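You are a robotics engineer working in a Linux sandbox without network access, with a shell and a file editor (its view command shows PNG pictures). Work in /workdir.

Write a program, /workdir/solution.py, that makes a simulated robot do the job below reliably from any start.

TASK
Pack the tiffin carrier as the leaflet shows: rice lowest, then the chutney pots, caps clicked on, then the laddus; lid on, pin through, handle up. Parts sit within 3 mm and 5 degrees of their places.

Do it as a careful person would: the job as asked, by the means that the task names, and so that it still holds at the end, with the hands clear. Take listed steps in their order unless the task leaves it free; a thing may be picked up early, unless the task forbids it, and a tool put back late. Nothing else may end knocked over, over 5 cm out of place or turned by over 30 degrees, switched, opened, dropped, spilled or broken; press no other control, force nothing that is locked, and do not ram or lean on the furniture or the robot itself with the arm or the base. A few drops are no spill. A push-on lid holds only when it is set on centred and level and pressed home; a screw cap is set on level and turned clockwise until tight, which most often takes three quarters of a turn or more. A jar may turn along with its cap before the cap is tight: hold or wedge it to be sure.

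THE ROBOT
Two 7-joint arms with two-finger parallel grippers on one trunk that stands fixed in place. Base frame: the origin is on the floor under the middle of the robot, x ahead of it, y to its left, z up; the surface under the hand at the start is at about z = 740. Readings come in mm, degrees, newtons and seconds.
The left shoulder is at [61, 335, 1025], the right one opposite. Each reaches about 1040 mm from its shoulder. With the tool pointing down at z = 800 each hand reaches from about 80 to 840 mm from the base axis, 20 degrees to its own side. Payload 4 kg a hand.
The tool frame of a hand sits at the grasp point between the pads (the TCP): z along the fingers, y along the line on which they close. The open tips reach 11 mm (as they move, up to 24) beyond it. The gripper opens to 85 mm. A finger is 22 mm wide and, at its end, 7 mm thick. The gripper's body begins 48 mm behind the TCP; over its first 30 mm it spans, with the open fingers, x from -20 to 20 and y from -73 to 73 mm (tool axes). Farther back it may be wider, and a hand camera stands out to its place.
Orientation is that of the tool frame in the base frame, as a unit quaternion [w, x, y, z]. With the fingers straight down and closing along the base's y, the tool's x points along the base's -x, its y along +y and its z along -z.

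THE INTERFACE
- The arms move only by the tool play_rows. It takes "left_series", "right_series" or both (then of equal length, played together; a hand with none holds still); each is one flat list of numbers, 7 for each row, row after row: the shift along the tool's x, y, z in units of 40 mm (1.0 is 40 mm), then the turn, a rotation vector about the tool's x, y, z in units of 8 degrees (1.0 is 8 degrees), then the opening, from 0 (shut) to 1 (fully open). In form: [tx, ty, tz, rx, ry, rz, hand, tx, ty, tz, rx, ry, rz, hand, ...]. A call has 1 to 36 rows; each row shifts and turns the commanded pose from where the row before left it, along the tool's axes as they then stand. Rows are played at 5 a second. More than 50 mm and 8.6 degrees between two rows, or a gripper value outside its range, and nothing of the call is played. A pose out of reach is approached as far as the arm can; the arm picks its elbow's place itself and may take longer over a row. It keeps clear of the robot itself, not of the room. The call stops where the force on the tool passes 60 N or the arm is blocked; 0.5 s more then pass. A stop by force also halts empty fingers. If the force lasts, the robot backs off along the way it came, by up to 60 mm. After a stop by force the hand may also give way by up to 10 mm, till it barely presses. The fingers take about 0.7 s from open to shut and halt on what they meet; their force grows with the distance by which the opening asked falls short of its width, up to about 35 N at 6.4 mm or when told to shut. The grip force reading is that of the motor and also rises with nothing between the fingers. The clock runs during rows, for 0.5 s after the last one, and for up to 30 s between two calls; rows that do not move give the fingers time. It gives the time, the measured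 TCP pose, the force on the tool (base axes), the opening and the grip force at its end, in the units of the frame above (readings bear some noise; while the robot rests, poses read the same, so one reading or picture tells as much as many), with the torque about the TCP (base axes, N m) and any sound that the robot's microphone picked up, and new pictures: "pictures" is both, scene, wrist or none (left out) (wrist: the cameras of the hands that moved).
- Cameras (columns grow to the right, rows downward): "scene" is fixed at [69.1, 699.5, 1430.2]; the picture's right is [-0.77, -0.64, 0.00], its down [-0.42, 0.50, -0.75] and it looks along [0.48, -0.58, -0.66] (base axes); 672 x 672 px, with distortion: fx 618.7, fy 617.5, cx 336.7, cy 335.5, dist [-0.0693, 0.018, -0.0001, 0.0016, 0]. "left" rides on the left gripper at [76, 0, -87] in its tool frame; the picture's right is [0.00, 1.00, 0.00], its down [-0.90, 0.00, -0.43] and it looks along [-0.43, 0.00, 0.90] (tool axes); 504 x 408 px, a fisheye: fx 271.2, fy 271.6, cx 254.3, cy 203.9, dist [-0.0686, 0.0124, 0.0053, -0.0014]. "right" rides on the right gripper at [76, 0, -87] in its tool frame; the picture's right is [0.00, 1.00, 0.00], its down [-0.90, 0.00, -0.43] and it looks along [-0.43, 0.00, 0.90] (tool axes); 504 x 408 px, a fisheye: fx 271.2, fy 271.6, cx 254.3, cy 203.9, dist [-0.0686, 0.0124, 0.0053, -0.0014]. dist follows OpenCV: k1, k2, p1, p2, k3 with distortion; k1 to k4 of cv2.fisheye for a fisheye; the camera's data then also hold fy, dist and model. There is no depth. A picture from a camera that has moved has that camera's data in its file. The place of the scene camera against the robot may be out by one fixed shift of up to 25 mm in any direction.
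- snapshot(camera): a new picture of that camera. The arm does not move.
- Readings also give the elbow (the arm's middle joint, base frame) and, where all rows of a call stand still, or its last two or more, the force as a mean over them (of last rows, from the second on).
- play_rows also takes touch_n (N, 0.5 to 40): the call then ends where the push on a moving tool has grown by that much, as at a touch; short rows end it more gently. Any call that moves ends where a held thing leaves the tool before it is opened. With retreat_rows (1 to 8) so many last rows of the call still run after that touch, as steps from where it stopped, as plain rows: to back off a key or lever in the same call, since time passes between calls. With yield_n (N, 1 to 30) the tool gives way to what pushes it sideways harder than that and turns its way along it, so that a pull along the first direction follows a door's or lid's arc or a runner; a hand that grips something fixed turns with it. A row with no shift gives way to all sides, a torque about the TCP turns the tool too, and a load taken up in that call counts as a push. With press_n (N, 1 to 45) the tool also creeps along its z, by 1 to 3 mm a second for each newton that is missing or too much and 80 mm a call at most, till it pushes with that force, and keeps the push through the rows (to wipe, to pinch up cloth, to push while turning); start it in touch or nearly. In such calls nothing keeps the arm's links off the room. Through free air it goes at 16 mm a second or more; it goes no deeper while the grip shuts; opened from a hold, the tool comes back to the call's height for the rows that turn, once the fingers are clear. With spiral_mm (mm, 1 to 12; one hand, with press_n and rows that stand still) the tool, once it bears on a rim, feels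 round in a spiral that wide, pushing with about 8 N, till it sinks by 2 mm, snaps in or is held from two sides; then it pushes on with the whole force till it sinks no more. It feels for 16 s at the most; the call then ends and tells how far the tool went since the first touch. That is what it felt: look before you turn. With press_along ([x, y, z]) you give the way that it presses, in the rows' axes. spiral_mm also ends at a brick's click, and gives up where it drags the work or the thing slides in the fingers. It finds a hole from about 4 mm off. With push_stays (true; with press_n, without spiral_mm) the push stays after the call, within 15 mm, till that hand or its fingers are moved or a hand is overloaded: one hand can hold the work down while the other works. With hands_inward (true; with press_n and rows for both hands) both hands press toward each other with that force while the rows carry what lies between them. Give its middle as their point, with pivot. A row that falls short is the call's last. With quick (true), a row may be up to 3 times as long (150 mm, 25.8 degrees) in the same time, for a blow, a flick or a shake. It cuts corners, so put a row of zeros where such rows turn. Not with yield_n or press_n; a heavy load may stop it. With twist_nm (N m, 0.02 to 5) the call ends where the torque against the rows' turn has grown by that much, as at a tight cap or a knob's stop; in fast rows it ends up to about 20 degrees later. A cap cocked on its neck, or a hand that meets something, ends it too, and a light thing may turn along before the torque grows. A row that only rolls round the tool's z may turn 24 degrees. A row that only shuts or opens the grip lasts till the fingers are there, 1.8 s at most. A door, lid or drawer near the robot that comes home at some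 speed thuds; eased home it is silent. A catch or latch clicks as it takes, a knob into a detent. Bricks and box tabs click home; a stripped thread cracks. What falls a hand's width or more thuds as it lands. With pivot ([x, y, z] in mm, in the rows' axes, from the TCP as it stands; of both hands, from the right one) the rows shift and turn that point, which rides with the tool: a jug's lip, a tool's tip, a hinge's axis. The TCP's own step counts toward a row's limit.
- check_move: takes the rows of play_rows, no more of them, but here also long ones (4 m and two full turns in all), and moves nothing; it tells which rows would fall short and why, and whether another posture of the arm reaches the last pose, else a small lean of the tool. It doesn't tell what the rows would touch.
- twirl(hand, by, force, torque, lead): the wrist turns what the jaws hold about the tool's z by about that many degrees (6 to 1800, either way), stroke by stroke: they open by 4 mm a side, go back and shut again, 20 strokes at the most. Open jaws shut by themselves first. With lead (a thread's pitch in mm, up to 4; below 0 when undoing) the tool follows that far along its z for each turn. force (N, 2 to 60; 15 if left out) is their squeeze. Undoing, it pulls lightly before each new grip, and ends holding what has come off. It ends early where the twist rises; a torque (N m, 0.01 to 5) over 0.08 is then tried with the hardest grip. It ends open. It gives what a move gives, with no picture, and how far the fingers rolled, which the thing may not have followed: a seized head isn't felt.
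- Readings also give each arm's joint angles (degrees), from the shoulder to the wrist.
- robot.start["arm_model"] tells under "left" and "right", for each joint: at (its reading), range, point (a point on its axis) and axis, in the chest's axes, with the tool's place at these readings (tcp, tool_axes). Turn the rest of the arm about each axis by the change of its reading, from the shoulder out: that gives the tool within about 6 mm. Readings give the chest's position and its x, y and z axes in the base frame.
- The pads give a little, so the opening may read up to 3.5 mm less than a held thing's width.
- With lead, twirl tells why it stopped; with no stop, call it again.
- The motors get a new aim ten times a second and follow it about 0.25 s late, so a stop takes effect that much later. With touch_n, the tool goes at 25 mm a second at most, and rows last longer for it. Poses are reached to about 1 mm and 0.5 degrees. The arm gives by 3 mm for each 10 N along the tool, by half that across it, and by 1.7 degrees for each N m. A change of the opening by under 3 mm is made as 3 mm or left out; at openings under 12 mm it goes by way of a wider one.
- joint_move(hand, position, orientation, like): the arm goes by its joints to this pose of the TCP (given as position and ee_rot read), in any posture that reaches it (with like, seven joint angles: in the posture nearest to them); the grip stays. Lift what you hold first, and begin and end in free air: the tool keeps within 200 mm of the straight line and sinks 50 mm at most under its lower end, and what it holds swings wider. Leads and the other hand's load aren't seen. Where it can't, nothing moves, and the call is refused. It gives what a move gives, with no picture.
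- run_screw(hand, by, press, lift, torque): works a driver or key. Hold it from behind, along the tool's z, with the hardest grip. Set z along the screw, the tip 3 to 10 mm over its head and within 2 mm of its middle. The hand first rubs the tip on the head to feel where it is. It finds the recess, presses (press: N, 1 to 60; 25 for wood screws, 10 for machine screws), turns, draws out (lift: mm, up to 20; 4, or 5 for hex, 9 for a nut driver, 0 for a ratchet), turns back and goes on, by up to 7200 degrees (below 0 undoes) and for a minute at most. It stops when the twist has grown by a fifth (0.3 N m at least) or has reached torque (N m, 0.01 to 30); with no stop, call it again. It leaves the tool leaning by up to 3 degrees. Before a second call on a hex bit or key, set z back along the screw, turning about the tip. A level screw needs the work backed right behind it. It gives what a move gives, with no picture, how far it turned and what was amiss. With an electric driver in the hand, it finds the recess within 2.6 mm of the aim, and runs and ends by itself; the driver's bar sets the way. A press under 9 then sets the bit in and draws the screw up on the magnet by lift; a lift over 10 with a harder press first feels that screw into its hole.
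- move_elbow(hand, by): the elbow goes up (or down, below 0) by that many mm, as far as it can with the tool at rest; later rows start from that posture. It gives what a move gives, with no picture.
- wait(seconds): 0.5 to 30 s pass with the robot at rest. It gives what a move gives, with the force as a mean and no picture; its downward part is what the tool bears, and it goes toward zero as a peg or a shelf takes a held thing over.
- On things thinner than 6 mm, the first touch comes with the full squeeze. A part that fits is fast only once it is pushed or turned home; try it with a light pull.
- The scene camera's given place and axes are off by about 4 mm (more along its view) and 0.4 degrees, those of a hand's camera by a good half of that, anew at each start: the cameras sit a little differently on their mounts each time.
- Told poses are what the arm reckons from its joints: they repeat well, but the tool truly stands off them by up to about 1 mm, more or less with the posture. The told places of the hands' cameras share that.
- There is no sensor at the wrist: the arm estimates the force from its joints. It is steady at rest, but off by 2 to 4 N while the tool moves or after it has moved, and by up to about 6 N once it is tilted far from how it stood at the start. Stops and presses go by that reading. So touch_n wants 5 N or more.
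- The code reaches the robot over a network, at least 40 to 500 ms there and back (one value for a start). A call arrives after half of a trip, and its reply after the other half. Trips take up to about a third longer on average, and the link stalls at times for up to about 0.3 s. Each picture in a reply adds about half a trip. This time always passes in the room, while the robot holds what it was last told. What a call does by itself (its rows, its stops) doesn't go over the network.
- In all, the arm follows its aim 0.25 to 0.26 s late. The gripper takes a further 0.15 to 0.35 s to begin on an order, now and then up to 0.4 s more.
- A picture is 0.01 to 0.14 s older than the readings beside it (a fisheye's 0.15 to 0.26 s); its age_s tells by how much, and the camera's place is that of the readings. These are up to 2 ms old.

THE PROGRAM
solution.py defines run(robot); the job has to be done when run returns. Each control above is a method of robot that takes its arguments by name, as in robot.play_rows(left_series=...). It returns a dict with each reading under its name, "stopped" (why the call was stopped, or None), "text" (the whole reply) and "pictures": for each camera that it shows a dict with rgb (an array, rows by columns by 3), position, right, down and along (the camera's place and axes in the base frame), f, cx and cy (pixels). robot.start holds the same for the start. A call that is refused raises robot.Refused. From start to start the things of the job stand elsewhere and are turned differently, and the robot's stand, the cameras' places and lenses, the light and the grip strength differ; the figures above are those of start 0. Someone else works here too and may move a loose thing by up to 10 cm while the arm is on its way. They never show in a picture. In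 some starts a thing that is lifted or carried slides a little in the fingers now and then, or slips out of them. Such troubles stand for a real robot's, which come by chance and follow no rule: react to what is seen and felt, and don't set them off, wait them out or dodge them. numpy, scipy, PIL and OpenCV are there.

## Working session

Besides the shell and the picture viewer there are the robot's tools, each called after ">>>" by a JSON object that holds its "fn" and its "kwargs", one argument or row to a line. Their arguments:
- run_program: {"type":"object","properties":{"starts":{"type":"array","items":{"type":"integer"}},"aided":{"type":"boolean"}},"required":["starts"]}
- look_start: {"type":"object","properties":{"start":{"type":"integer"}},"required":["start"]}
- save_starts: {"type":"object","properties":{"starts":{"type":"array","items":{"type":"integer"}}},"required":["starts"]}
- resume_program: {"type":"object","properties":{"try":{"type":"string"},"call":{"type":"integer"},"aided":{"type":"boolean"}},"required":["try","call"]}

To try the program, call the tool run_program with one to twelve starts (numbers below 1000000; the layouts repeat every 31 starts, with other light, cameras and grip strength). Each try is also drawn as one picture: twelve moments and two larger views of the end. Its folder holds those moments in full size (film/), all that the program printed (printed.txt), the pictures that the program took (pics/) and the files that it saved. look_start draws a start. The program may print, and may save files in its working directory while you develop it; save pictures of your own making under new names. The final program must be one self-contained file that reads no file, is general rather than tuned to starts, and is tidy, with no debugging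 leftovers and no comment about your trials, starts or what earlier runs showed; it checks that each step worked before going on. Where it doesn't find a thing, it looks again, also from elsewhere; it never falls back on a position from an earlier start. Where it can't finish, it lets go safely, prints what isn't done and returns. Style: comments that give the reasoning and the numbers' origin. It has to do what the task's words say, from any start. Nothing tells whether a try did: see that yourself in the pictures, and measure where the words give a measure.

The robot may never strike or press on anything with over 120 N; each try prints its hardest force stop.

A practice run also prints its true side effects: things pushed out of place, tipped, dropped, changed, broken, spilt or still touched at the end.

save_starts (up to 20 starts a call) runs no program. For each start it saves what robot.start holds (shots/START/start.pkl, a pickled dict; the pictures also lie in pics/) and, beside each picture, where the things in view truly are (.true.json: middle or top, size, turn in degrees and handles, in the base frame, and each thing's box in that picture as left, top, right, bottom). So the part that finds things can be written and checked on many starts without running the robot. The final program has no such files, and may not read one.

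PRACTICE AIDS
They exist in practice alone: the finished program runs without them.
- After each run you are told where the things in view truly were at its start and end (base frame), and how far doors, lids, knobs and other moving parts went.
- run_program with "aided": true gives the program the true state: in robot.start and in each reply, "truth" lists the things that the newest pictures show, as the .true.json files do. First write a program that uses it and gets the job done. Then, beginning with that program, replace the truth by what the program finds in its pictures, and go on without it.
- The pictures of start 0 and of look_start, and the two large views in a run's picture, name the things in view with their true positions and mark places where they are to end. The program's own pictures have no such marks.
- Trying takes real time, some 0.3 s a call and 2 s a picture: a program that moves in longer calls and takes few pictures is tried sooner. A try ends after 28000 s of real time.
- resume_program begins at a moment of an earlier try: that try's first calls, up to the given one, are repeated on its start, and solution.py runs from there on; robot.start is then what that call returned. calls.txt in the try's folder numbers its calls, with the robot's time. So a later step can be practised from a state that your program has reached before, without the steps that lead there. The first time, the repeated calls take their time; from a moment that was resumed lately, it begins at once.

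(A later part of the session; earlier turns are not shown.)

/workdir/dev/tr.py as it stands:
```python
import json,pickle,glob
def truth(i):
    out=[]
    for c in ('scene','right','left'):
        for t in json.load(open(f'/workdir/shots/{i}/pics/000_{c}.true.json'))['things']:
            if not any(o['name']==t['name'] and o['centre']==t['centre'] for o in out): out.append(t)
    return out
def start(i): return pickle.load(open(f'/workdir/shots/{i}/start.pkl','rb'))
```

View /workdir/v/a.png

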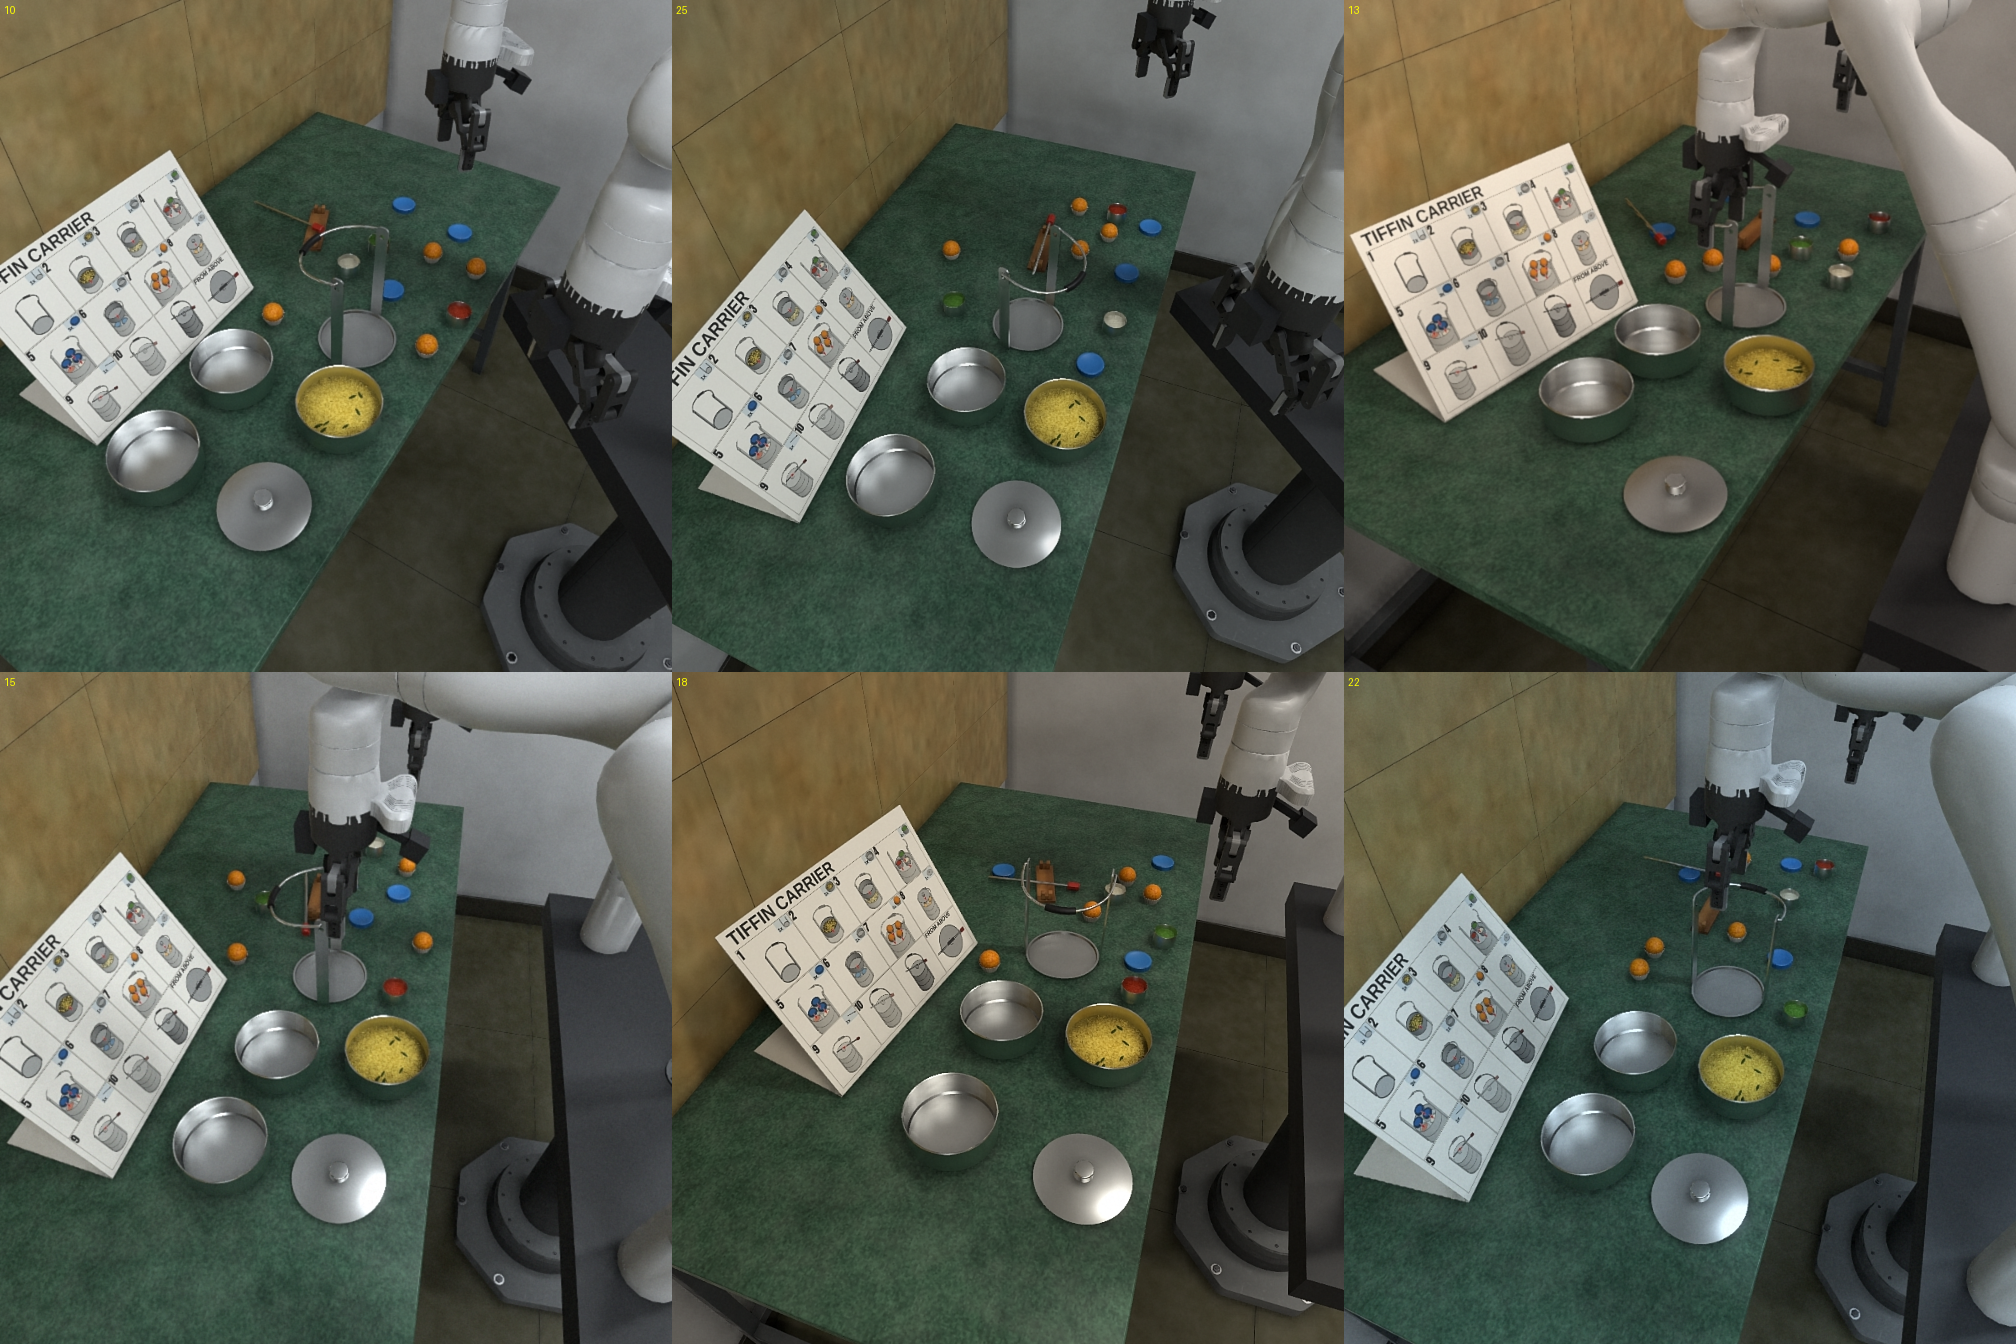

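View /workdir/v/b.png

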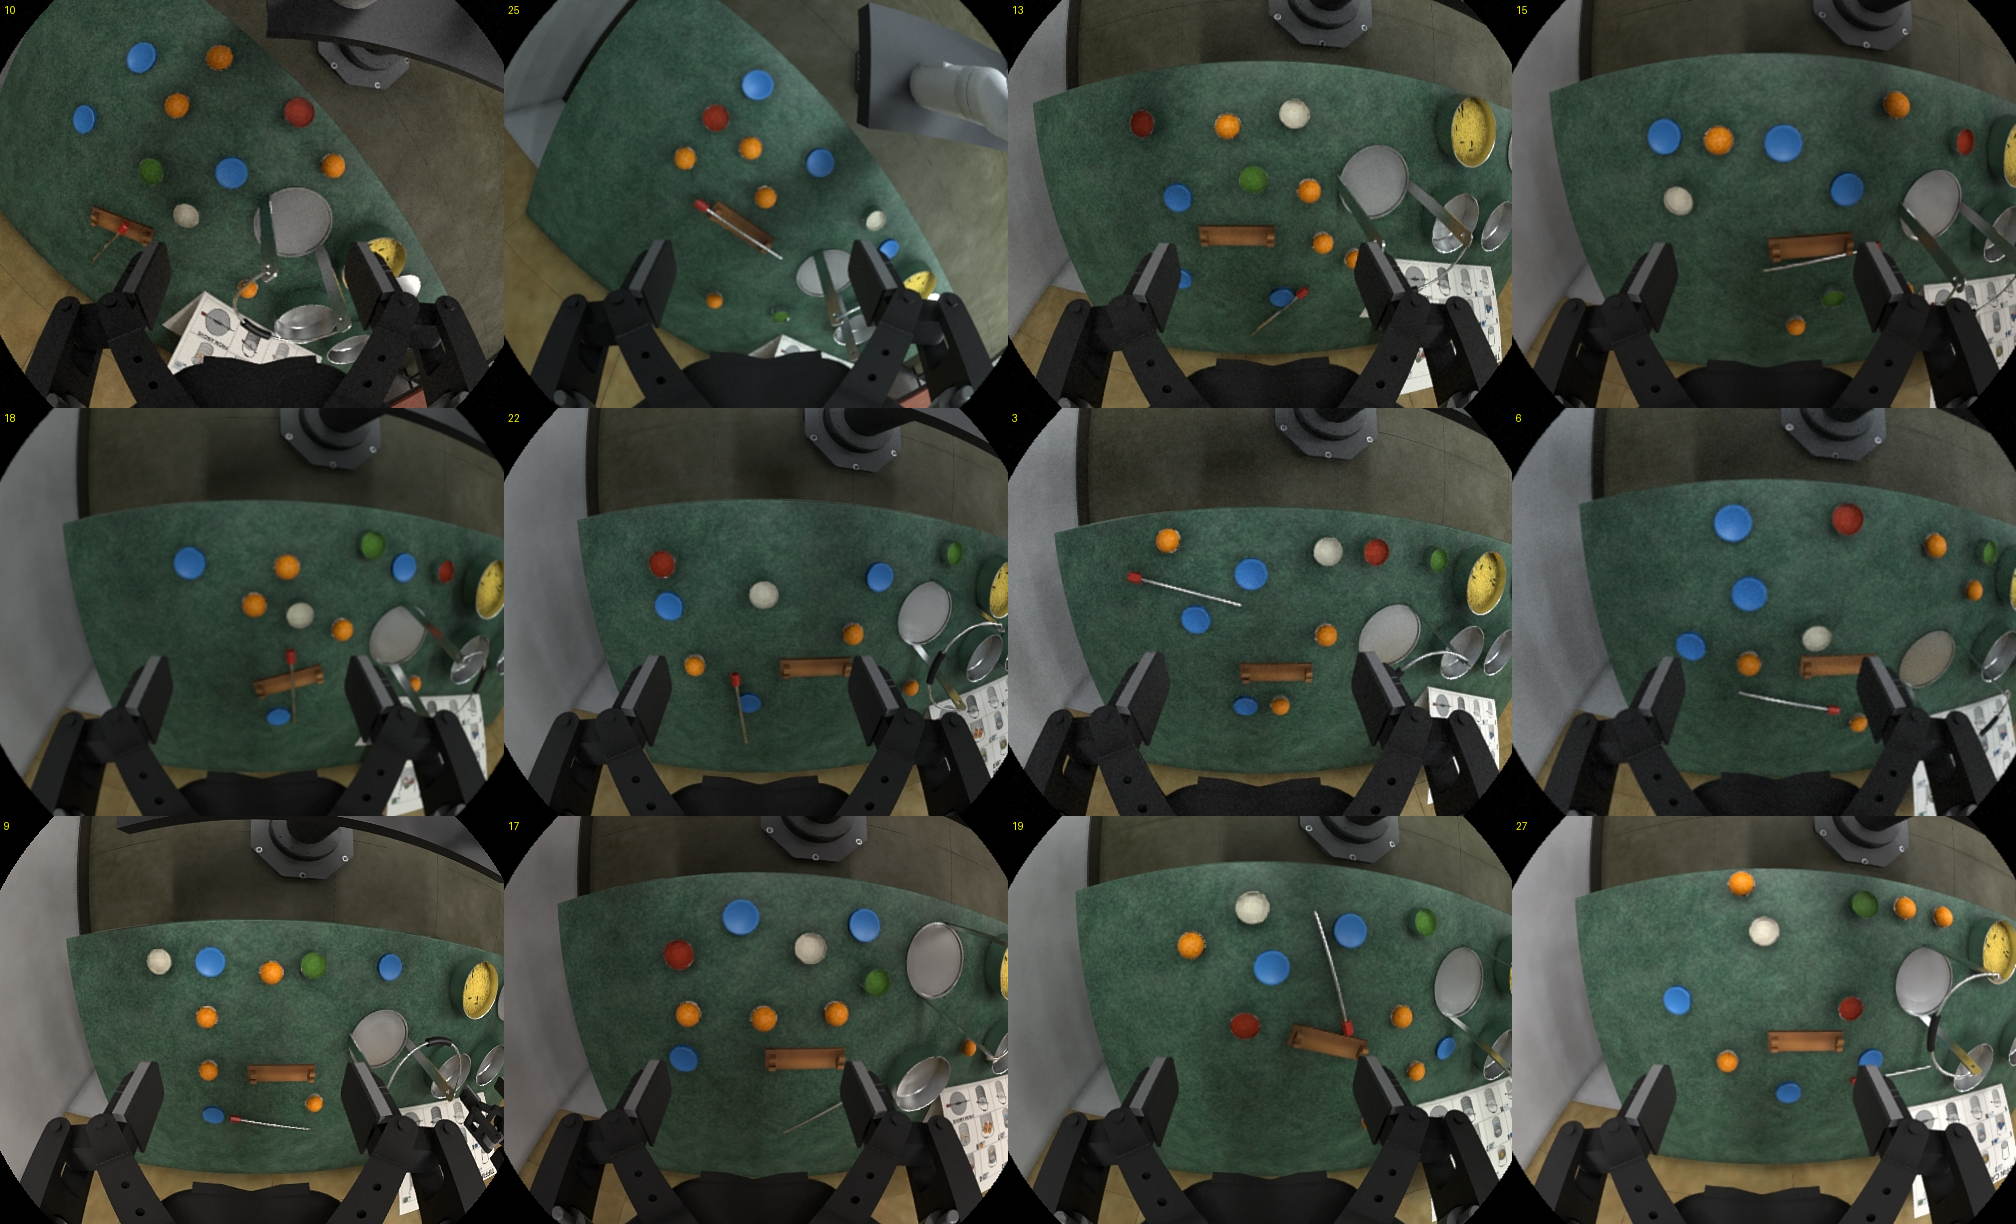

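```bash
cd /workdir; cat > dev/base.py <<'E'
import numpy as np, cv2, pickle
from scipy.spatial.transform import Rotation as Rot, Slerp
def unit(v):
    v=np.asarray(v,float); return v/np.linalg.norm(v,axis=-1,keepdims=True)
class Cam:
    def __init__(s,p):
        s.rgb=p.get('rgb'); s.pos=np.array(p['position'],float)
        u,_,vt=np.linalg.svd(np.array([p['right'],p['down'],p['along']],float).T); s.R=u@vt
        s.f=np.array([p['f'],p.get('fy',p['f'])]); s.c=np.array([p['cx'],p['cy']])
        s.k=np.array(p.get('dist',[0]*5),float); s.fish=p.get('model')=='fisheye'
    def project(s,P):
        q=(np.asarray(P,float)-s.pos)@s.R
        x,y,z=q[...,0],q[...,1],q[...,2]; k=s.k
        if s.fish:
            r=np.hypot(x,y)+1e-9; t=np.arctan2(r,z); t2=t*t
            g=t*(1+t2*(k[0]+t2*(k[1]+t2*(k[2]+t2*k[3]))))/r
            d=np.stack([x*g,y*g],-1)
        else:
            x=x/z;y=y/z;r2=x*x+y*y; g=1+r2*(k[0]+r2*(k[1]+r2*k[4]))
            d=np.stack([x*g+2*k[2]*x*y+k[3]*(r2+2*x*x),y*g+k[2]*(r2+2*y*y)+2*k[3]*x*y],-1)
        return d*s.f+s.c
    def rays(s,uv):
        uv=np.asarray(uv,float); d=(uv-s.c)/s.f; k=s.k
        if s.fish:
            rd=np.linalg.norm(d,axis=-1)+1e-12; t=rd.copy()
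            for _ in range(12):
                t2=t*t; t=rd/(1+t2*(k[0]+t2*(k[1]+t2*(k[2]+t2*k[3]))))
            q=np.concatenate([d*(np.sin(t)/rd)[...,None],np.cos(t)[...,None]],-1)
        else:
            x,y=d[...,0].copy(),d[...,1].copy()
            for _ in range(12):
                r2=x*x+y*y; g=1+r2*(k[0]+r2*(k[1]+r2*k[4]))
                x,y=(d[...,0]-2*k[2]*x*y-k[3]*(r2+2*x*x))/g,(d[...,1]-k[2]*(r2+2*y*y)-2*k[3]*x*y)/g
            q=unit(np.stack([x,y,np.ones_like(x)],-1))
        return q@s.R.T
    def hit(s,uv,z):
        d=s.rays(uv); return s.pos+d*((z-s.pos[2])/d[...,2])[...,None]
def qrot(q): return Rot.from_quat([q[1],q[2],q[3],q[0]]).as_matrix()
def down(yaw):
    # fingers down; yaw 0 = camera toward the robot
    return Rot.from_euler('z',yaw,degrees=True).as_matrix()@np.diag([-1.,1,-1])
CAMP=np.array([76,0,-87.]); CAMR=np.array([[0,1,0],[-0.9,0,-0.43],[-0.43,0,0.9]]).T
_u,_,_v=np.linalg.svd(CAMR); CAMR=_u@_v
def lookpose(campos,target,downdir):
    a=unit(np.array(target,float)-campos); d=np.array(downdir,float); d=unit(d-a*(d@a)); r=np.cross(d,a)
    R=np.array([r,d,a]).T@CAMR.T
    return np.array(campos)-R@CAMP,R
class Bot:
    def __init__(s,robot):
        s.r=robot; s.last=robot.start; s.g={h:min(1,robot.start[h+'_grip_width']/85) for h in('left','right')}; s.n=0
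    def pose(s,h): return np.array(s.last[h+'_position'],float),qrot(s.last[h+'_ee_rot'])
    def rows(s,h,way,g=None,step=45,turn=8,start=None):
        p,R=start or s.pose(h); out=[]
        if g is not None: s.g[h]=g
        for q,Q in way:
            q=np.array(q,float); rv=Rot.from_matrix(R.T@Q).as_rotvec()
            n=max(1,int(np.ceil(max(np.linalg.norm(q-p)/step,np.degrees(np.linalg.norm(rv))/turn))))
            d=(q-p)/n; dR=Rot.from_rotvec(rv/n).as_matrix()
            for i in range(n):
                out.append([*(R.T@d/40),*(np.degrees(rv/n)/8),s.g[h]]); R=R@dR
            p=q
        return out
    def play(s,h,rows,**k):
        pic=k.pop('pictures',None)
        for i in range(0,len(rows),36):
            kk=dict(k)
            if pic and i+36>=len(rows): kk['pictures']=pic
            s.last=s.r.play_rows(**{h+'_series':[float(x) for r in rows[i:i+36] for x in r]},**kk)
            if s.last['stopped']: print('STOP',s.last['stopped']); break
        return s.last
    def go(s,h,way,g=None,step=45,turn=8,still=0,**k):
        rows=s.rows(h,way,g,step,turn)+[[0]*6+[s.g[h]]]*still
        r=s.play(h,rows,**k); p,R=s.pose(h)
        if way: print(h,'go',np.round(way[-1][0],1),'err',np.round(p-way[-1][0],1),np.round(np.degrees(Rot.from_matrix(R@way[-1][1].T).as_rotvec()),1),'F',r[h+'_force'],'w',r[h+'_grip_width'],'t',r['clock'])
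        return r
    def snap(s,c,name=None):
        r=s.r.snapshot(camera=c); p=r['pictures'][c]
        if name: pickle.dump(p,open(name+'.pkl','wb'))
        return p
E
python3 -c "
import sys; sys.path.insert(0,'dev')
from tr import *; from base import *
s=start(0); c=Cam(s['pictures']['scene'])
print(c.hit([295,256],740), c.hit([120,375],740),c.hit([51,337],740))
l=Cam(s['pictures']['left'])
print(l.hit([[195,281],[350,278]],740))
def tri(cs,uvs):
    A=0;b=0
    for c,u in zip(cs,uvs):
        d=c.rays(u); M=np.eye(3)-np.outer(d,d); A=A+M; b=b+M@c.pos
    return np.linalg.solve(A,b)
for z in (900,950,1000): print(c.hit([[222,108],[12,207]],z))
"

```

```text
[796.01622069 -37.96077911 740.        ] [780.4457064  389.43548946 740.        ] [951.15312172 412.45054093 740.        ]
[[770.92007739  -3.4661689  740.        ]
 [768.7386232  351.46591083 740.        ]]
[[1174.85262656 -207.52045183  900.        ]
 [1120.47042859  337.88138674  900.        ]]
[[1070.57569082 -121.9847623   950.        ]
 [1021.32195362  371.98348154  950.        ]]
[[ 966.29875509  -36.44907276 1000.        ]
 [ 922.17347865  406.08557634 1000.        ]]
```

>>> {"fn": "look_start", "kwargs": {
  "start": 5
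}}

```text
clock: 0.0
left_position: [374.5, 27.2, 1014.7]
left_ee_rot: [0.0, 0.0, 1.0, 0.001]
left_force: [0.0, 0.0, 0.0]
left_torque: [0.0, 0.0, 0.0]
left_grip_width: 85.1
left_finger_force: 0.0
left_joint angles: [40.3, 19.4, -4.8, 88.8, 1.7, 71.9, 134.6]
left_elbow: [170.0, 244.1, 1422.1]
right_position: [449.5, -305.4, 1085.1]
right_ee_rot: [0.0, 0.0, 1.0, 0.0]
right_force: [0.0, 0.0, 0.0]
right_torque: [0.0, 0.0, 0.0]
right_grip_width: 85.1
right_finger_force: 0.1
right_joint angles: [-47.1, 31.5, -84.4, 85.6, 31.4, 90.8, 144.1]
right_elbow: [198.0, -494.9, 1386.9]
chest position: [0.0, -0.1, 1024.8]
chest axes: [[1.0, 0.0004, 0.0], [-0.0004, 1.0, 0.0], [0.0, 0.0, 1.0]]
pictures: runs/003_start5/pics/000_scene.png, runs/003_start5/pics/000_right.png, runs/003_start5/pics/000_left.png
```

```bash
cd /workdir; cat > dev/mk.sh <<'E'
#!/bin/bash
cat /workdir/dev/base.py /workdir/dev/$1 > /workdir/solution.py
E
chmod +x dev/mk.sh; cat > dev/e1.py <<'E'
def run(robot):
    b=Bot(robot); print(robot.start.keys())
    b.go('right',[([350,-450,1100],down(0))])
    r=b.go('left',[([480,200,1100],down(60))]); print(r['text'])
    r=b.go('left',[([480,200,1100],down(120)),([520,200,1100],down(180))]); print(r['left_joint angles'])
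    for i,(cp,t) in enumerate([([620,180,1040],[845,180,880]),([660,60,1000],[850,60,890]),([660,300,1000],[845,300,890])]):
        p,R=lookpose(np.array(cp,float),np.array(t)-[0,0,40],[0,0,-1]); print(p)
        r=b.go('left',[(p,R)],still=2); print(r['left_joint angles']); b.snap('left',f'leaf{i}')
    b.snap('scene','sc')
E
dev/mk.sh e1.py
```

```text
(no output)
```

>>> {"fn": "run_program", "kwargs": {
  "starts": [0],
  "aided": true
}}

```text
start 0: the program ran to its end; ended at 15 s after 10 calls; force stops 0; side effects: none; picture: runs/004_start0/film.png
truly, at the start (base frame, mm): tiffin frame middle [541.0, 25.0, 843.0], turned -68.0 degrees; rice tier middle [484.0, 221.0, 767.0], turned -100.0 degrees; tiffin tier middle [650.0, 235.0, 767.0], turned -90.0 degrees; tiffin tier middle [650.0, 405.0, 767.0], turned -90.0 degrees; chutney pot middle [433.0, -400.0, 755.0], turned -136.0 degrees; chutney pot middle [593.0, -144.0, 755.0], turned 180.0 degrees; chutney pot middle [602.0, -240.0, 755.0], turned -132.0 degrees; laddu middle [423.0, -117.0, 759.0], turned -32.0 degrees; laddu middle [511.0, -195.0, 759.0], turned 76.0 degrees; laddu middle [575.0, -357.0, 759.0], turned 78.0 degrees; laddu middle [503.0, -298.0, 759.0], turned 54.0 degrees; tiffin lid middle [469.0, 425.0, 755.0], turned -46.0 degrees; locking pin middle [832.0, -250.0, 746.0], turned 166.0 degrees; blue pot cap middle [694.0, -82.0, 745.0], turned 152.0 degrees; blue pot cap middle [378.0, 46.0, 745.0], turned 14.0 degrees; blue pot cap middle [426.0, -266.0, 745.0], turned 156.0 degrees
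truly, at the end (base frame, mm): tiffin frame middle [557.0, -35.0, 856.0], turned -59.0 degrees; rice tier middle [484.0, 221.0, 767.0], turned -100.0 degrees; tiffin tier middle [650.0, 235.0, 767.0], turned -90.0 degrees; tiffin tier middle [650.0, 405.0, 767.0], turned -90.0 degrees; chutney pot middle [433.0, -400.0, 755.0], turned -136.0 degrees; chutney pot middle [594.0, -145.0, 755.0], turned 179.0 degrees; chutney pot middle [602.0, -240.0, 755.0], turned -132.0 degrees; laddu middle [423.0, -117.0, 759.0], turned -32.0 degrees; laddu middle [511.0, -195.0, 759.0], turned 76.0 degrees; laddu middle [575.0, -357.0, 759.0], turned 78.0 degrees; laddu middle [503.0, -298.0, 759.0], turned 54.0 degrees; tiffin lid middle [469.0, 425.0, 755.0], turned -46.0 degrees; locking pin middle [832.0, -250.0, 746.0], turned 166.0 degrees; blue pot cap middle [694.0, -82.0, 745.0], turned 152.0 degrees; blue pot cap middle [378.0, 46.0, 745.0], turned 14.0 degrees; blue pot cap middle [426.0, -266.0, 745.0], turned 156.0 degrees
dict_keys(['stopped', 'text', 'clock', 'left_position', 'left_ee_rot', 'left_force', 'left_torque', 'left_grip_width', 'left_finger_force', 'left_joint angles', 'left_elbow', 'right_position', 'right_ee_rot', 'right_force', 'right_torque', 'right_grip_width', 'right_finger_force', 'right_joint angles', 'right_elbow', 'chest position', 'chest axes', 'truth', 'pictures', 'arm_model'])
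right go [ 350 -450 1100] err [-1.  -0.6  0.4] [ 0.1 -0.5  0.2] F [-0.5, 1.1, -0.3] w 85.2 t 1.6
left go [ 480  200 1100] err [0.9 0.3 0.3] [-0.1  0.4  0.1] F [0.6, -0.3, 0.6] w 85.2 t 3.7
clock: 3.7
left_position: [480.9, 200.3, 1100.3]
left_ee_rot: [-0.003, -0.501, 0.866, 0.001]
left_force: [0.6, -0.3, 0.6]
left_torque: [0.29, 0.02, -0.01]
left_grip_width: 85.2
left_finger_force: 0.0
left_joint angles: [10.0, 18.1, -10.0, 74.9, 2.9, 87.4, 100.2]
left_elbow: [188.9, 313.1, 1425.0]
right_position: [349.6, -450.1, 1100.5]
right_ee_rot: [0.001, -0.002, 1.0, -0.001]
right_force: [-0.5, 2.4, 1.1]
right_torque: [-0.19, -0.02, 0.06]
right_grip_width: 85.2
right_finger_force: 0.0
right_joint angles: [-85.0, 37.5, -110.2, 95.0, 35.4, 98.0, 156.0]
right_elbow: [68.0, -582.0, 1362.0]
left joints allow a turn about the tool's z of: [80.0, -290.0]
chest position: [-0.1, 0.0, 1024.5]
chest axes: [[1.0, 0.0, 0.0], [0.0, 1.0, -0.0001], [0.0, 0.0001, 1.0]]
left go [ 520  200 1100] err [-1. -1.  0.] [-0.1 -0.3  0. ] F [0.0, 0.8, 0.8] w 85.2 t 7.5
[22.0, 22.5, 10.1, 68.4, -3.8, 89.1, -12.6]
[682.51847672 180.         942.85865932]
left go [682.5 180.  942.9] err [0.2 0.9 0.6] [ 0.4 -0.1 -0.1] F [-0.1, -3.9, -2.2] w 85.2 t 11.0
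[64.6, 59.7, 61.2, 125.4, -2.0, -48.1, -50.9]
[728.07733191  60.         906.6700644 ]
left go [728.1  60.  906.7] err [ 1.4  0.  10.2] [-2.1  1.6 -0.3] F [1.0, -0.7, 10.9] w 85.2 t 12.7
[72.0, 69.7, 61.2, 106.2, -17.0, -29.3, -50.7]
[726.85749484 300.         905.7923815 ]
left go [726.9 300.  905.8] err [-3.2  0.1 -2.9] [ 1.7 -1.4  0.3] F [-0.6, -3.5, -1.9] w 85.2 t 15.0
[45.6, 72.4, 61.1, 123.7, 0.7, -69.2, -56.9]
```

```bash
cd /workdir; ls runs/004_start0 runs/004_start0/pics; cat runs/004_start0/calls.txt | cut -c1-200; cat > dev/show.py <<'E'
import sys,pickle,numpy as np,cv2
# show.py out scale cols files...
out,sc,cols=sys.argv[1],float(sys.argv[2]),int(sys.argv[3]); ims=[]
for f in sys.argv[4:]:
    crop=None
    if ':' in f: f,c=f.split(':'); crop=list(map(int,c.split(',')))
    im=pickle.load(open(f,'rb'))['rgb'][...,::-1] if f.endswith('pkl') else cv2.imread(f)
    if crop: im=im[crop[1]:crop[3],crop[0]:crop[2]]
    im=cv2.resize(np.ascontiguousarray(im),None,fx=sc,fy=sc,interpolation=cv2.INTER_CUBIC if sc>1 else cv2.INTER_AREA)
    cv2.putText(im,f.split('/')[-1][:-4],(3,12),0,0.45,(0,255,255),1); ims.append(im)
h=max(i.shape[0] for i in ims); w=max(i.shape[1] for i in ims); W=np.zeros((h*((len(ims)+cols-1)//cols),w*cols,3),np.uint8)
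for k,i in enumerate(ims): W[k//cols*h:k//cols*h+i.shape[0],k%cols*w:k%cols*w+i.shape[1]]=i
cv2.imwrite(out,W)
E
python3 dev/show.py v/a.png 1.5 2 runs/004_start0/leaf{0,1,2}.pkl runs/004_start0/sc.pkl:100,0,604,408
```

```text
runs/004_start0:
calls.txt
film
film.png
leaf0.pkl
leaf1.pkl
leaf2.pkl
pics
printed.txt
sc.pkl
solution.py

runs/004_start0/pics:
000_left.json
000_left.png
000_right.json
000_right.png
000_scene.json
000_scene.png
006_left.json
006_left.png
009_left.json
009_left.png
011_left.json
011_left.png
012_scene.json
012_scene.png
1 1.6 s play_rows
2 3.7 s play_rows
3 7.5 s play_rows
4 11.0 s play_rows
5 11.1 s snapshot
6 12.7 s play_rows
7 12.8 s snapshot
8 15.0 s play_rows
9 15.1 s snapshot
10 15.1 s snapshot
```

View /workdir/v/a.png

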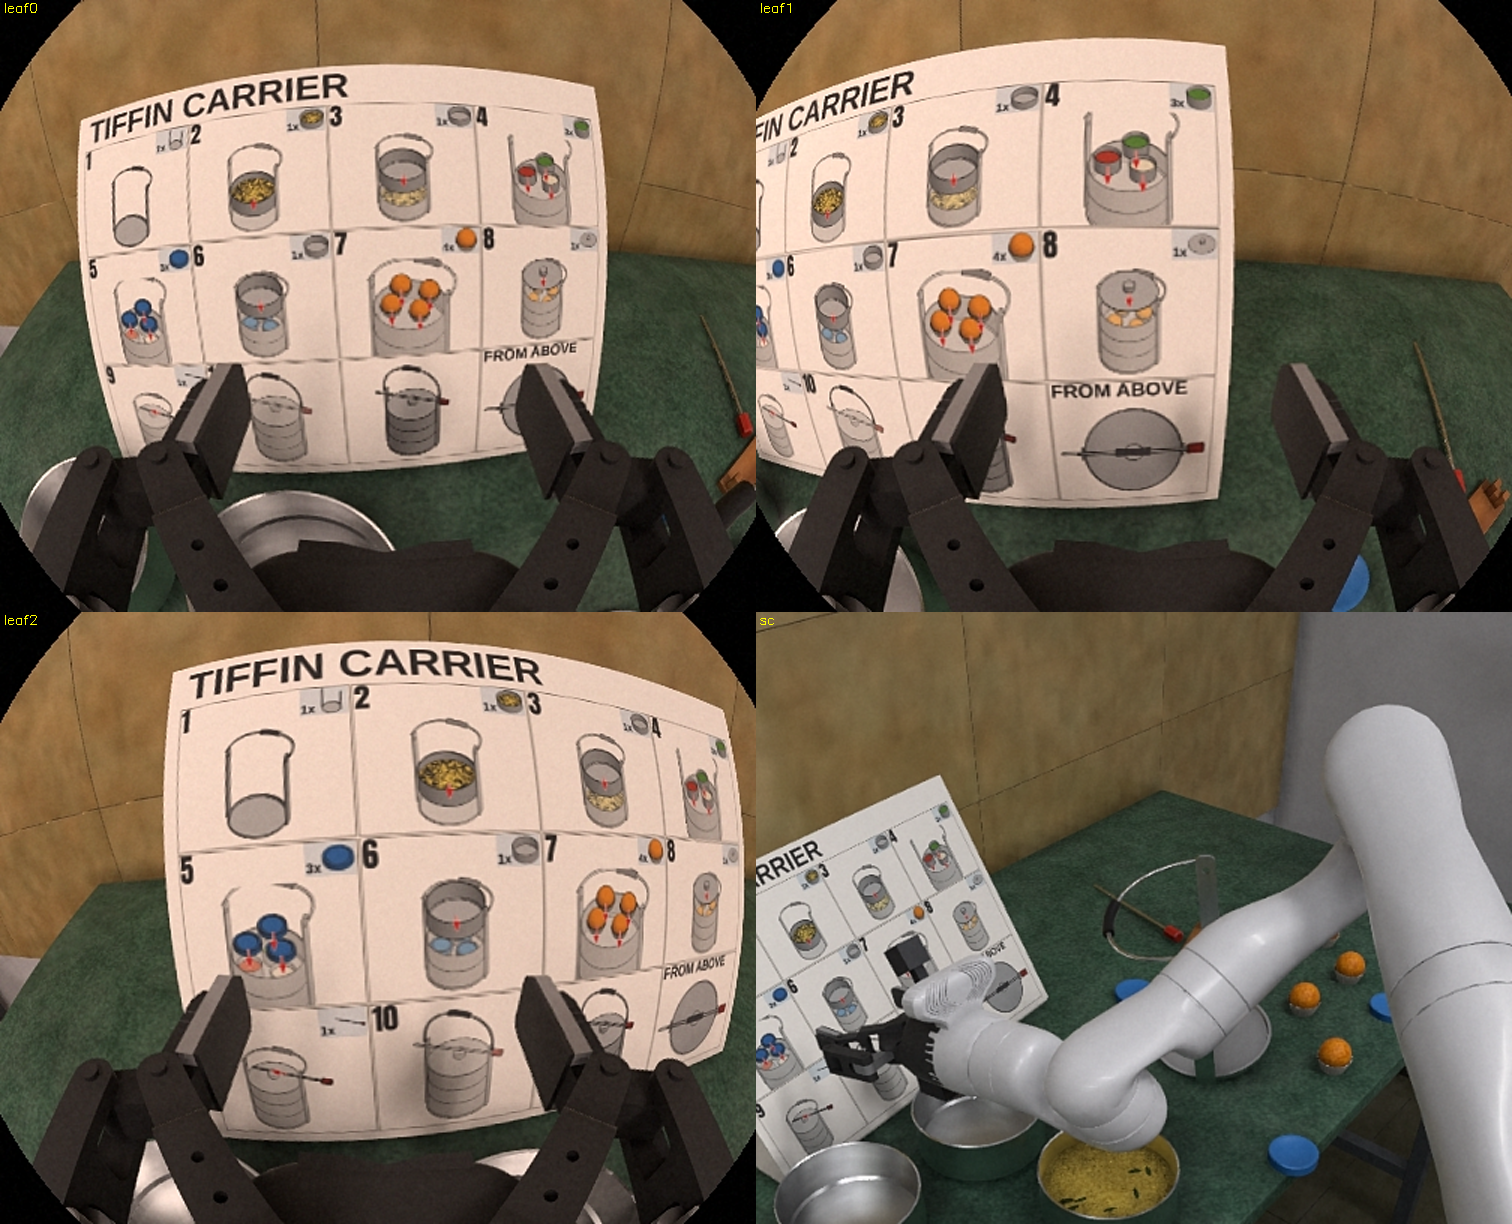

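```bash
cd /workdir; cat >> dev/tr.py <<'E'
import numpy as np
def tri(cs,uvs):
    A=0;b=0
    for c,u in zip(cs,uvs):
        d=c.rays(u); M=np.eye(3)-np.outer(d,d); A=A+M; b=b+M@c.pos
    return np.linalg.solve(A,b)
def load(f): return pickle.load(open(f,'rb'))
E
python3 -c "
import sys; sys.path.insert(0,'dev')
from tr import *; from base import *
L=[Cam(load(f'runs/004_start0/leaf{i}.pkl')) for i in range(3)]
a=lambda *x:np.array(x)/1.5
print(tri(L,[a(595,87),a(1225-756,45),a(724,710-612)]))
print(tri([L[0],L[2]],[a(80,120),a(173,60)]))
print(tri([L[1],L[2]],[a(1218-756,497),a(722,1050-612)]))
print(tri(L,[a(466,240),a(1021-756,244),a(655,850-612)]))
"
cat > dev/e2.py <<'E'
def run(robot):
    b=Bot(robot)
    b.go('right',[([350,-450,1100],down(0))])
    r=b.go('left',[([480,200,1100],down(60)),([480,200,1100],down(120)),([620,200,1100],down(180))])
    TR=np.array(TRc);TL=np.array(TLc);BR=np.array(BRc)
    ex=TR-TL; ey=BR-TR; n=unit(np.cross(ex,ey)); n*=np.sign(n[0]); print(n)
    # tool tilted 35 deg from down, camera on top
    R=Rot.from_euler('y',-38,degrees=True).as_matrix()@down(180)
    for name,(u,v) in dict(c4=(.86,.27),c4b=(.82,.30),c7=(.62,.55),c7b=(.58,.58),c5=(.14,.55),c9=(.14,.80),cf=(.86,.80)).items():
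        c=TL+u*ex+v*ey
        cp=c-n*70+unit(-ey)*25
        p=cp-R@CAMP; print(name,p,'tip gap',(c-(p+R[:,2]*11))@n)
        r=b.go('left',[(b.pose('left')[0]-n*15,R),(p-n*15,R),(p,R)],still=3); print(r['left_joint angles'],r['left_elbow']); b.snap('left',name)
E
```

```text
[ 921.01712226    9.81616925 1006.57521281]
[ 887.89256318  425.68756745 1007.58767642]
[775.08355489  -2.45543232 746.0741234 ]
[851.09392723 124.11531796 897.0163337 ]
```

```bash
cd /workdir; sed -i 's/cp=c-n\*70+unit(-ey)\*25/cp=c-n*78+unit(-ey)*42/; 1i TRc=[921,10,1007];TLc=[888,426,1008];BRc=[775,-2,746]' dev/e2.py; sed -i 's/,c9=(.14,.80),cf=(.86,.80)/,c9=(.14,.76),cf=(.86,.76)/' dev/e2.py; dev/mk.sh e2.py
```

```text
(no output)
```

>>> {"fn": "run_program", "kwargs": {
  "starts": [0]
}}

```text
start 0: the program ran to its end; ended at 25 s after 16 calls; force stops 0; side effects: tiffin middle is still touched; picture: runs/005_start0/film.png
truly, at the start (base frame, mm): tiffin frame middle [541.0, 25.0, 843.0], turned -68.0 degrees; rice tier middle [484.0, 221.0, 767.0], turned -100.0 degrees; tiffin tier middle [650.0, 235.0, 767.0], turned -90.0 degrees; tiffin tier middle [650.0, 405.0, 767.0], turned -90.0 degrees; chutney pot middle [433.0, -400.0, 755.0], turned -136.0 degrees; chutney pot middle [593.0, -144.0, 755.0], turned 180.0 degrees; chutney pot middle [602.0, -240.0, 755.0], turned -132.0 degrees; laddu middle [423.0, -117.0, 759.0], turned -32.0 degrees; laddu middle [511.0, -195.0, 759.0], turned 76.0 degrees; laddu middle [575.0, -357.0, 759.0], turned 78.0 degrees; laddu middle [503.0, -298.0, 759.0], turned 54.0 degrees; tiffin lid middle [469.0, 425.0, 755.0], turned -46.0 degrees; locking pin middle [832.0, -250.0, 746.0], turned 166.0 degrees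; blue pot cap middle [694.0, -82.0, 745.0], turned 152.0 degrees; blue pot cap middle [378.0, 46.0, 745.0], turned 14.0 degrees; blue pot cap middle [426.0, -266.0, 745.0], turned 156.0 degrees
truly, at the end (base frame, mm): tiffin frame middle [509.0, -13.0, 843.0], turned -83.0 degrees; rice tier middle [484.0, 221.0, 767.0], turned -100.0 degrees; tiffin tier middle [653.0, 5.0, 788.0], turned -119.0 degrees; tiffin tier middle [643.0, 378.0, 768.0], turned -117.0 degrees; chutney pot middle [433.0, -400.0, 755.0], turned -136.0 degrees; chutney pot middle [593.0, -144.0, 755.0], turned 180.0 degrees; chutney pot middle [602.0, -240.0, 755.0], turned -132.0 degrees; laddu middle [423.0, -117.0, 759.0], turned -32.0 degrees; laddu middle [511.0, -195.0, 759.0], turned 76.0 degrees; laddu middle [575.0, -357.0, 759.0], turned 78.0 degrees; laddu middle [503.0, -298.0, 759.0], turned 54.0 degrees; tiffin lid middle [469.0, 425.0, 755.0], turned -46.0 degrees; locking pin middle [832.0, -250.0, 746.0], turned 166.0 degrees; blue pot cap middle [694.0, -82.0, 745.0], turned 152.0 degrees; blue pot cap middle [378.0, 46.0, 745.0], turned 14.0 degrees; blue pot cap middle [426.0, -266.0, 745.0], turned 156.0 degrees
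right go [ 350 -450 1100] err [-1.  -0.6  0.4] [ 0.1 -0.5  0.2] F [-0.5, 1.1, -0.3] w 85.2 t 1.6
left go [ 620  200 1100] err [ 0.1 -0.7  0.1] [0.  0.2 0. ] F [-0.1, 0.9, 1.7] w 85.2 t 7.0
[ 0.8692081   0.07012816 -0.48944797]
c4 [823.32324573  61.21392775 896.12508929] tip gap 16.913277015651502
left go [823.3  61.2 896.1] err [1.  0.4 1.3] [ 0.  -0.2  0.3] F [-0.2, -2.6, -0.7] w 85.2 t 11.1
[31.8, 55.3, 15.9, 58.9, 6.1, 32.2, -31.0] [358.0, 152.0, 1263.0]
c4b [817.62324573  77.49392775 888.33508929] tip gap 16.913277015651502
left go [817.6  77.5 888.3] err [-0.3  0.8  0.2] [ 0.1 -0.2 -0.2] F [0.6, -2.9, -1.1] w 85.2 t 13.0
[30.7, 54.0, 15.3, 63.7, 6.3, 28.3, -29.8] [356.0, 160.9, 1271.0]
c7 [774.52324573 157.69392775 823.28508929] tip gap 16.913277015651556
left go [774.5 157.7 823.3] err [ 0.5 -0.4 -0.3] [-0.  -0.1  0.1] F [-0.7, -1.7, -0.6] w 85.2 t 15.3
[26.4, 51.7, 14.6, 83.7, 7.5, 9.6, -28.0] [358.9, 188.1, 1283.9]
c7b [768.82324573 173.97392775 815.49508929] tip gap 16.913277015651556
left go [768.8 174.  815.5] err [ 0.1 -0.1  0.3] [-0.  -0.1  0.1] F [1.7, -2.2, -0.9] w 85.2 t 17.1
[24.7, 51.4, 14.0, 86.3, 7.8, 6.9, -27.1] [362.0, 197.0, 1286.1]
c5 [758.68324573 357.37392775 823.76508929] tip gap 16.913277015651556
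left go [758.7 357.4 823.8] err [1.  0.1 0.4] [-0.1 -0.  -0.4] F [0.2, -1.3, -0.8] w 85.2 t 19.8
[-6.4, 47.6, -4.9, 92.8, 17.6, 1.9, -12.7] [368.0, 369.9, 1309.2]
c9 [728.02324573 354.85392775 768.95508929] tip gap 16.913277015651556
left go [728.  354.9 769. ] err [ 2.8 -1.6  9.3] [ 0.9 -0.3  0.1] F [-0.2, -4.2, 10.5] w 86.4 t 21.9
[-0.9, 50.2, 2.5, 100.0, 14.9, -8.9, -13.5] [383.0, 340.0, 1294.0]
cf [751.78324573  55.33392775 768.23508929] tip gap 16.913277015651556
left go [751.8  55.3 768.2] err [-0.2  2.1  5.1] [-1.7  0.7 -0.3] F [-1.4, 0.9, 10.1] w 85.2 t 24.9
[39.9, 59.2, 23.0, 80.1, -8.1, 9.7, -26.2] [342.0, 102.1, 1238.0]
```

```bash
cd /workdir; cat > dev/rect.py <<'E'
import sys; sys.path.insert(0,'dev')
from tr import *; from base import *
TR=np.array([921,10,1007.]);TL=np.array([888,426,1008.]);BR=np.array([775,-2,746.])
ex=unit(TR-TL); ey=BR-TR; ey=unit(ey-ex*(ey@ex))
def rect(f,u0,v0,w=110,h=100,s=8):
    c=Cam(load(f)); U,V=np.meshgrid(u0+np.arange(w*s)/s,v0+np.arange(h*s)/s)
    P=TL+U[...,None]*ex+V[...,None]*ey; m=c.project(P).astype(np.float32)
    return cv2.remap(c.rgb,m[...,0],m[...,1],cv2.INTER_CUBIC)
if __name__=='__main__':
    d='runs/005_start0/'
    a=rect(d+'c4.pkl',305,28);b=rect(d+'c7.pkl',205,112);c=rect(d+'c5.pkl',5,112);e=rect('runs/004_start0/leaf1.pkl',305,197)
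    cv2.imwrite('v/a.png',np.vstack([np.hstack([a,b]),np.hstack([c,e])])[...,::-1])
E
python3 dev/rect.py
```

```text
(no output)
```

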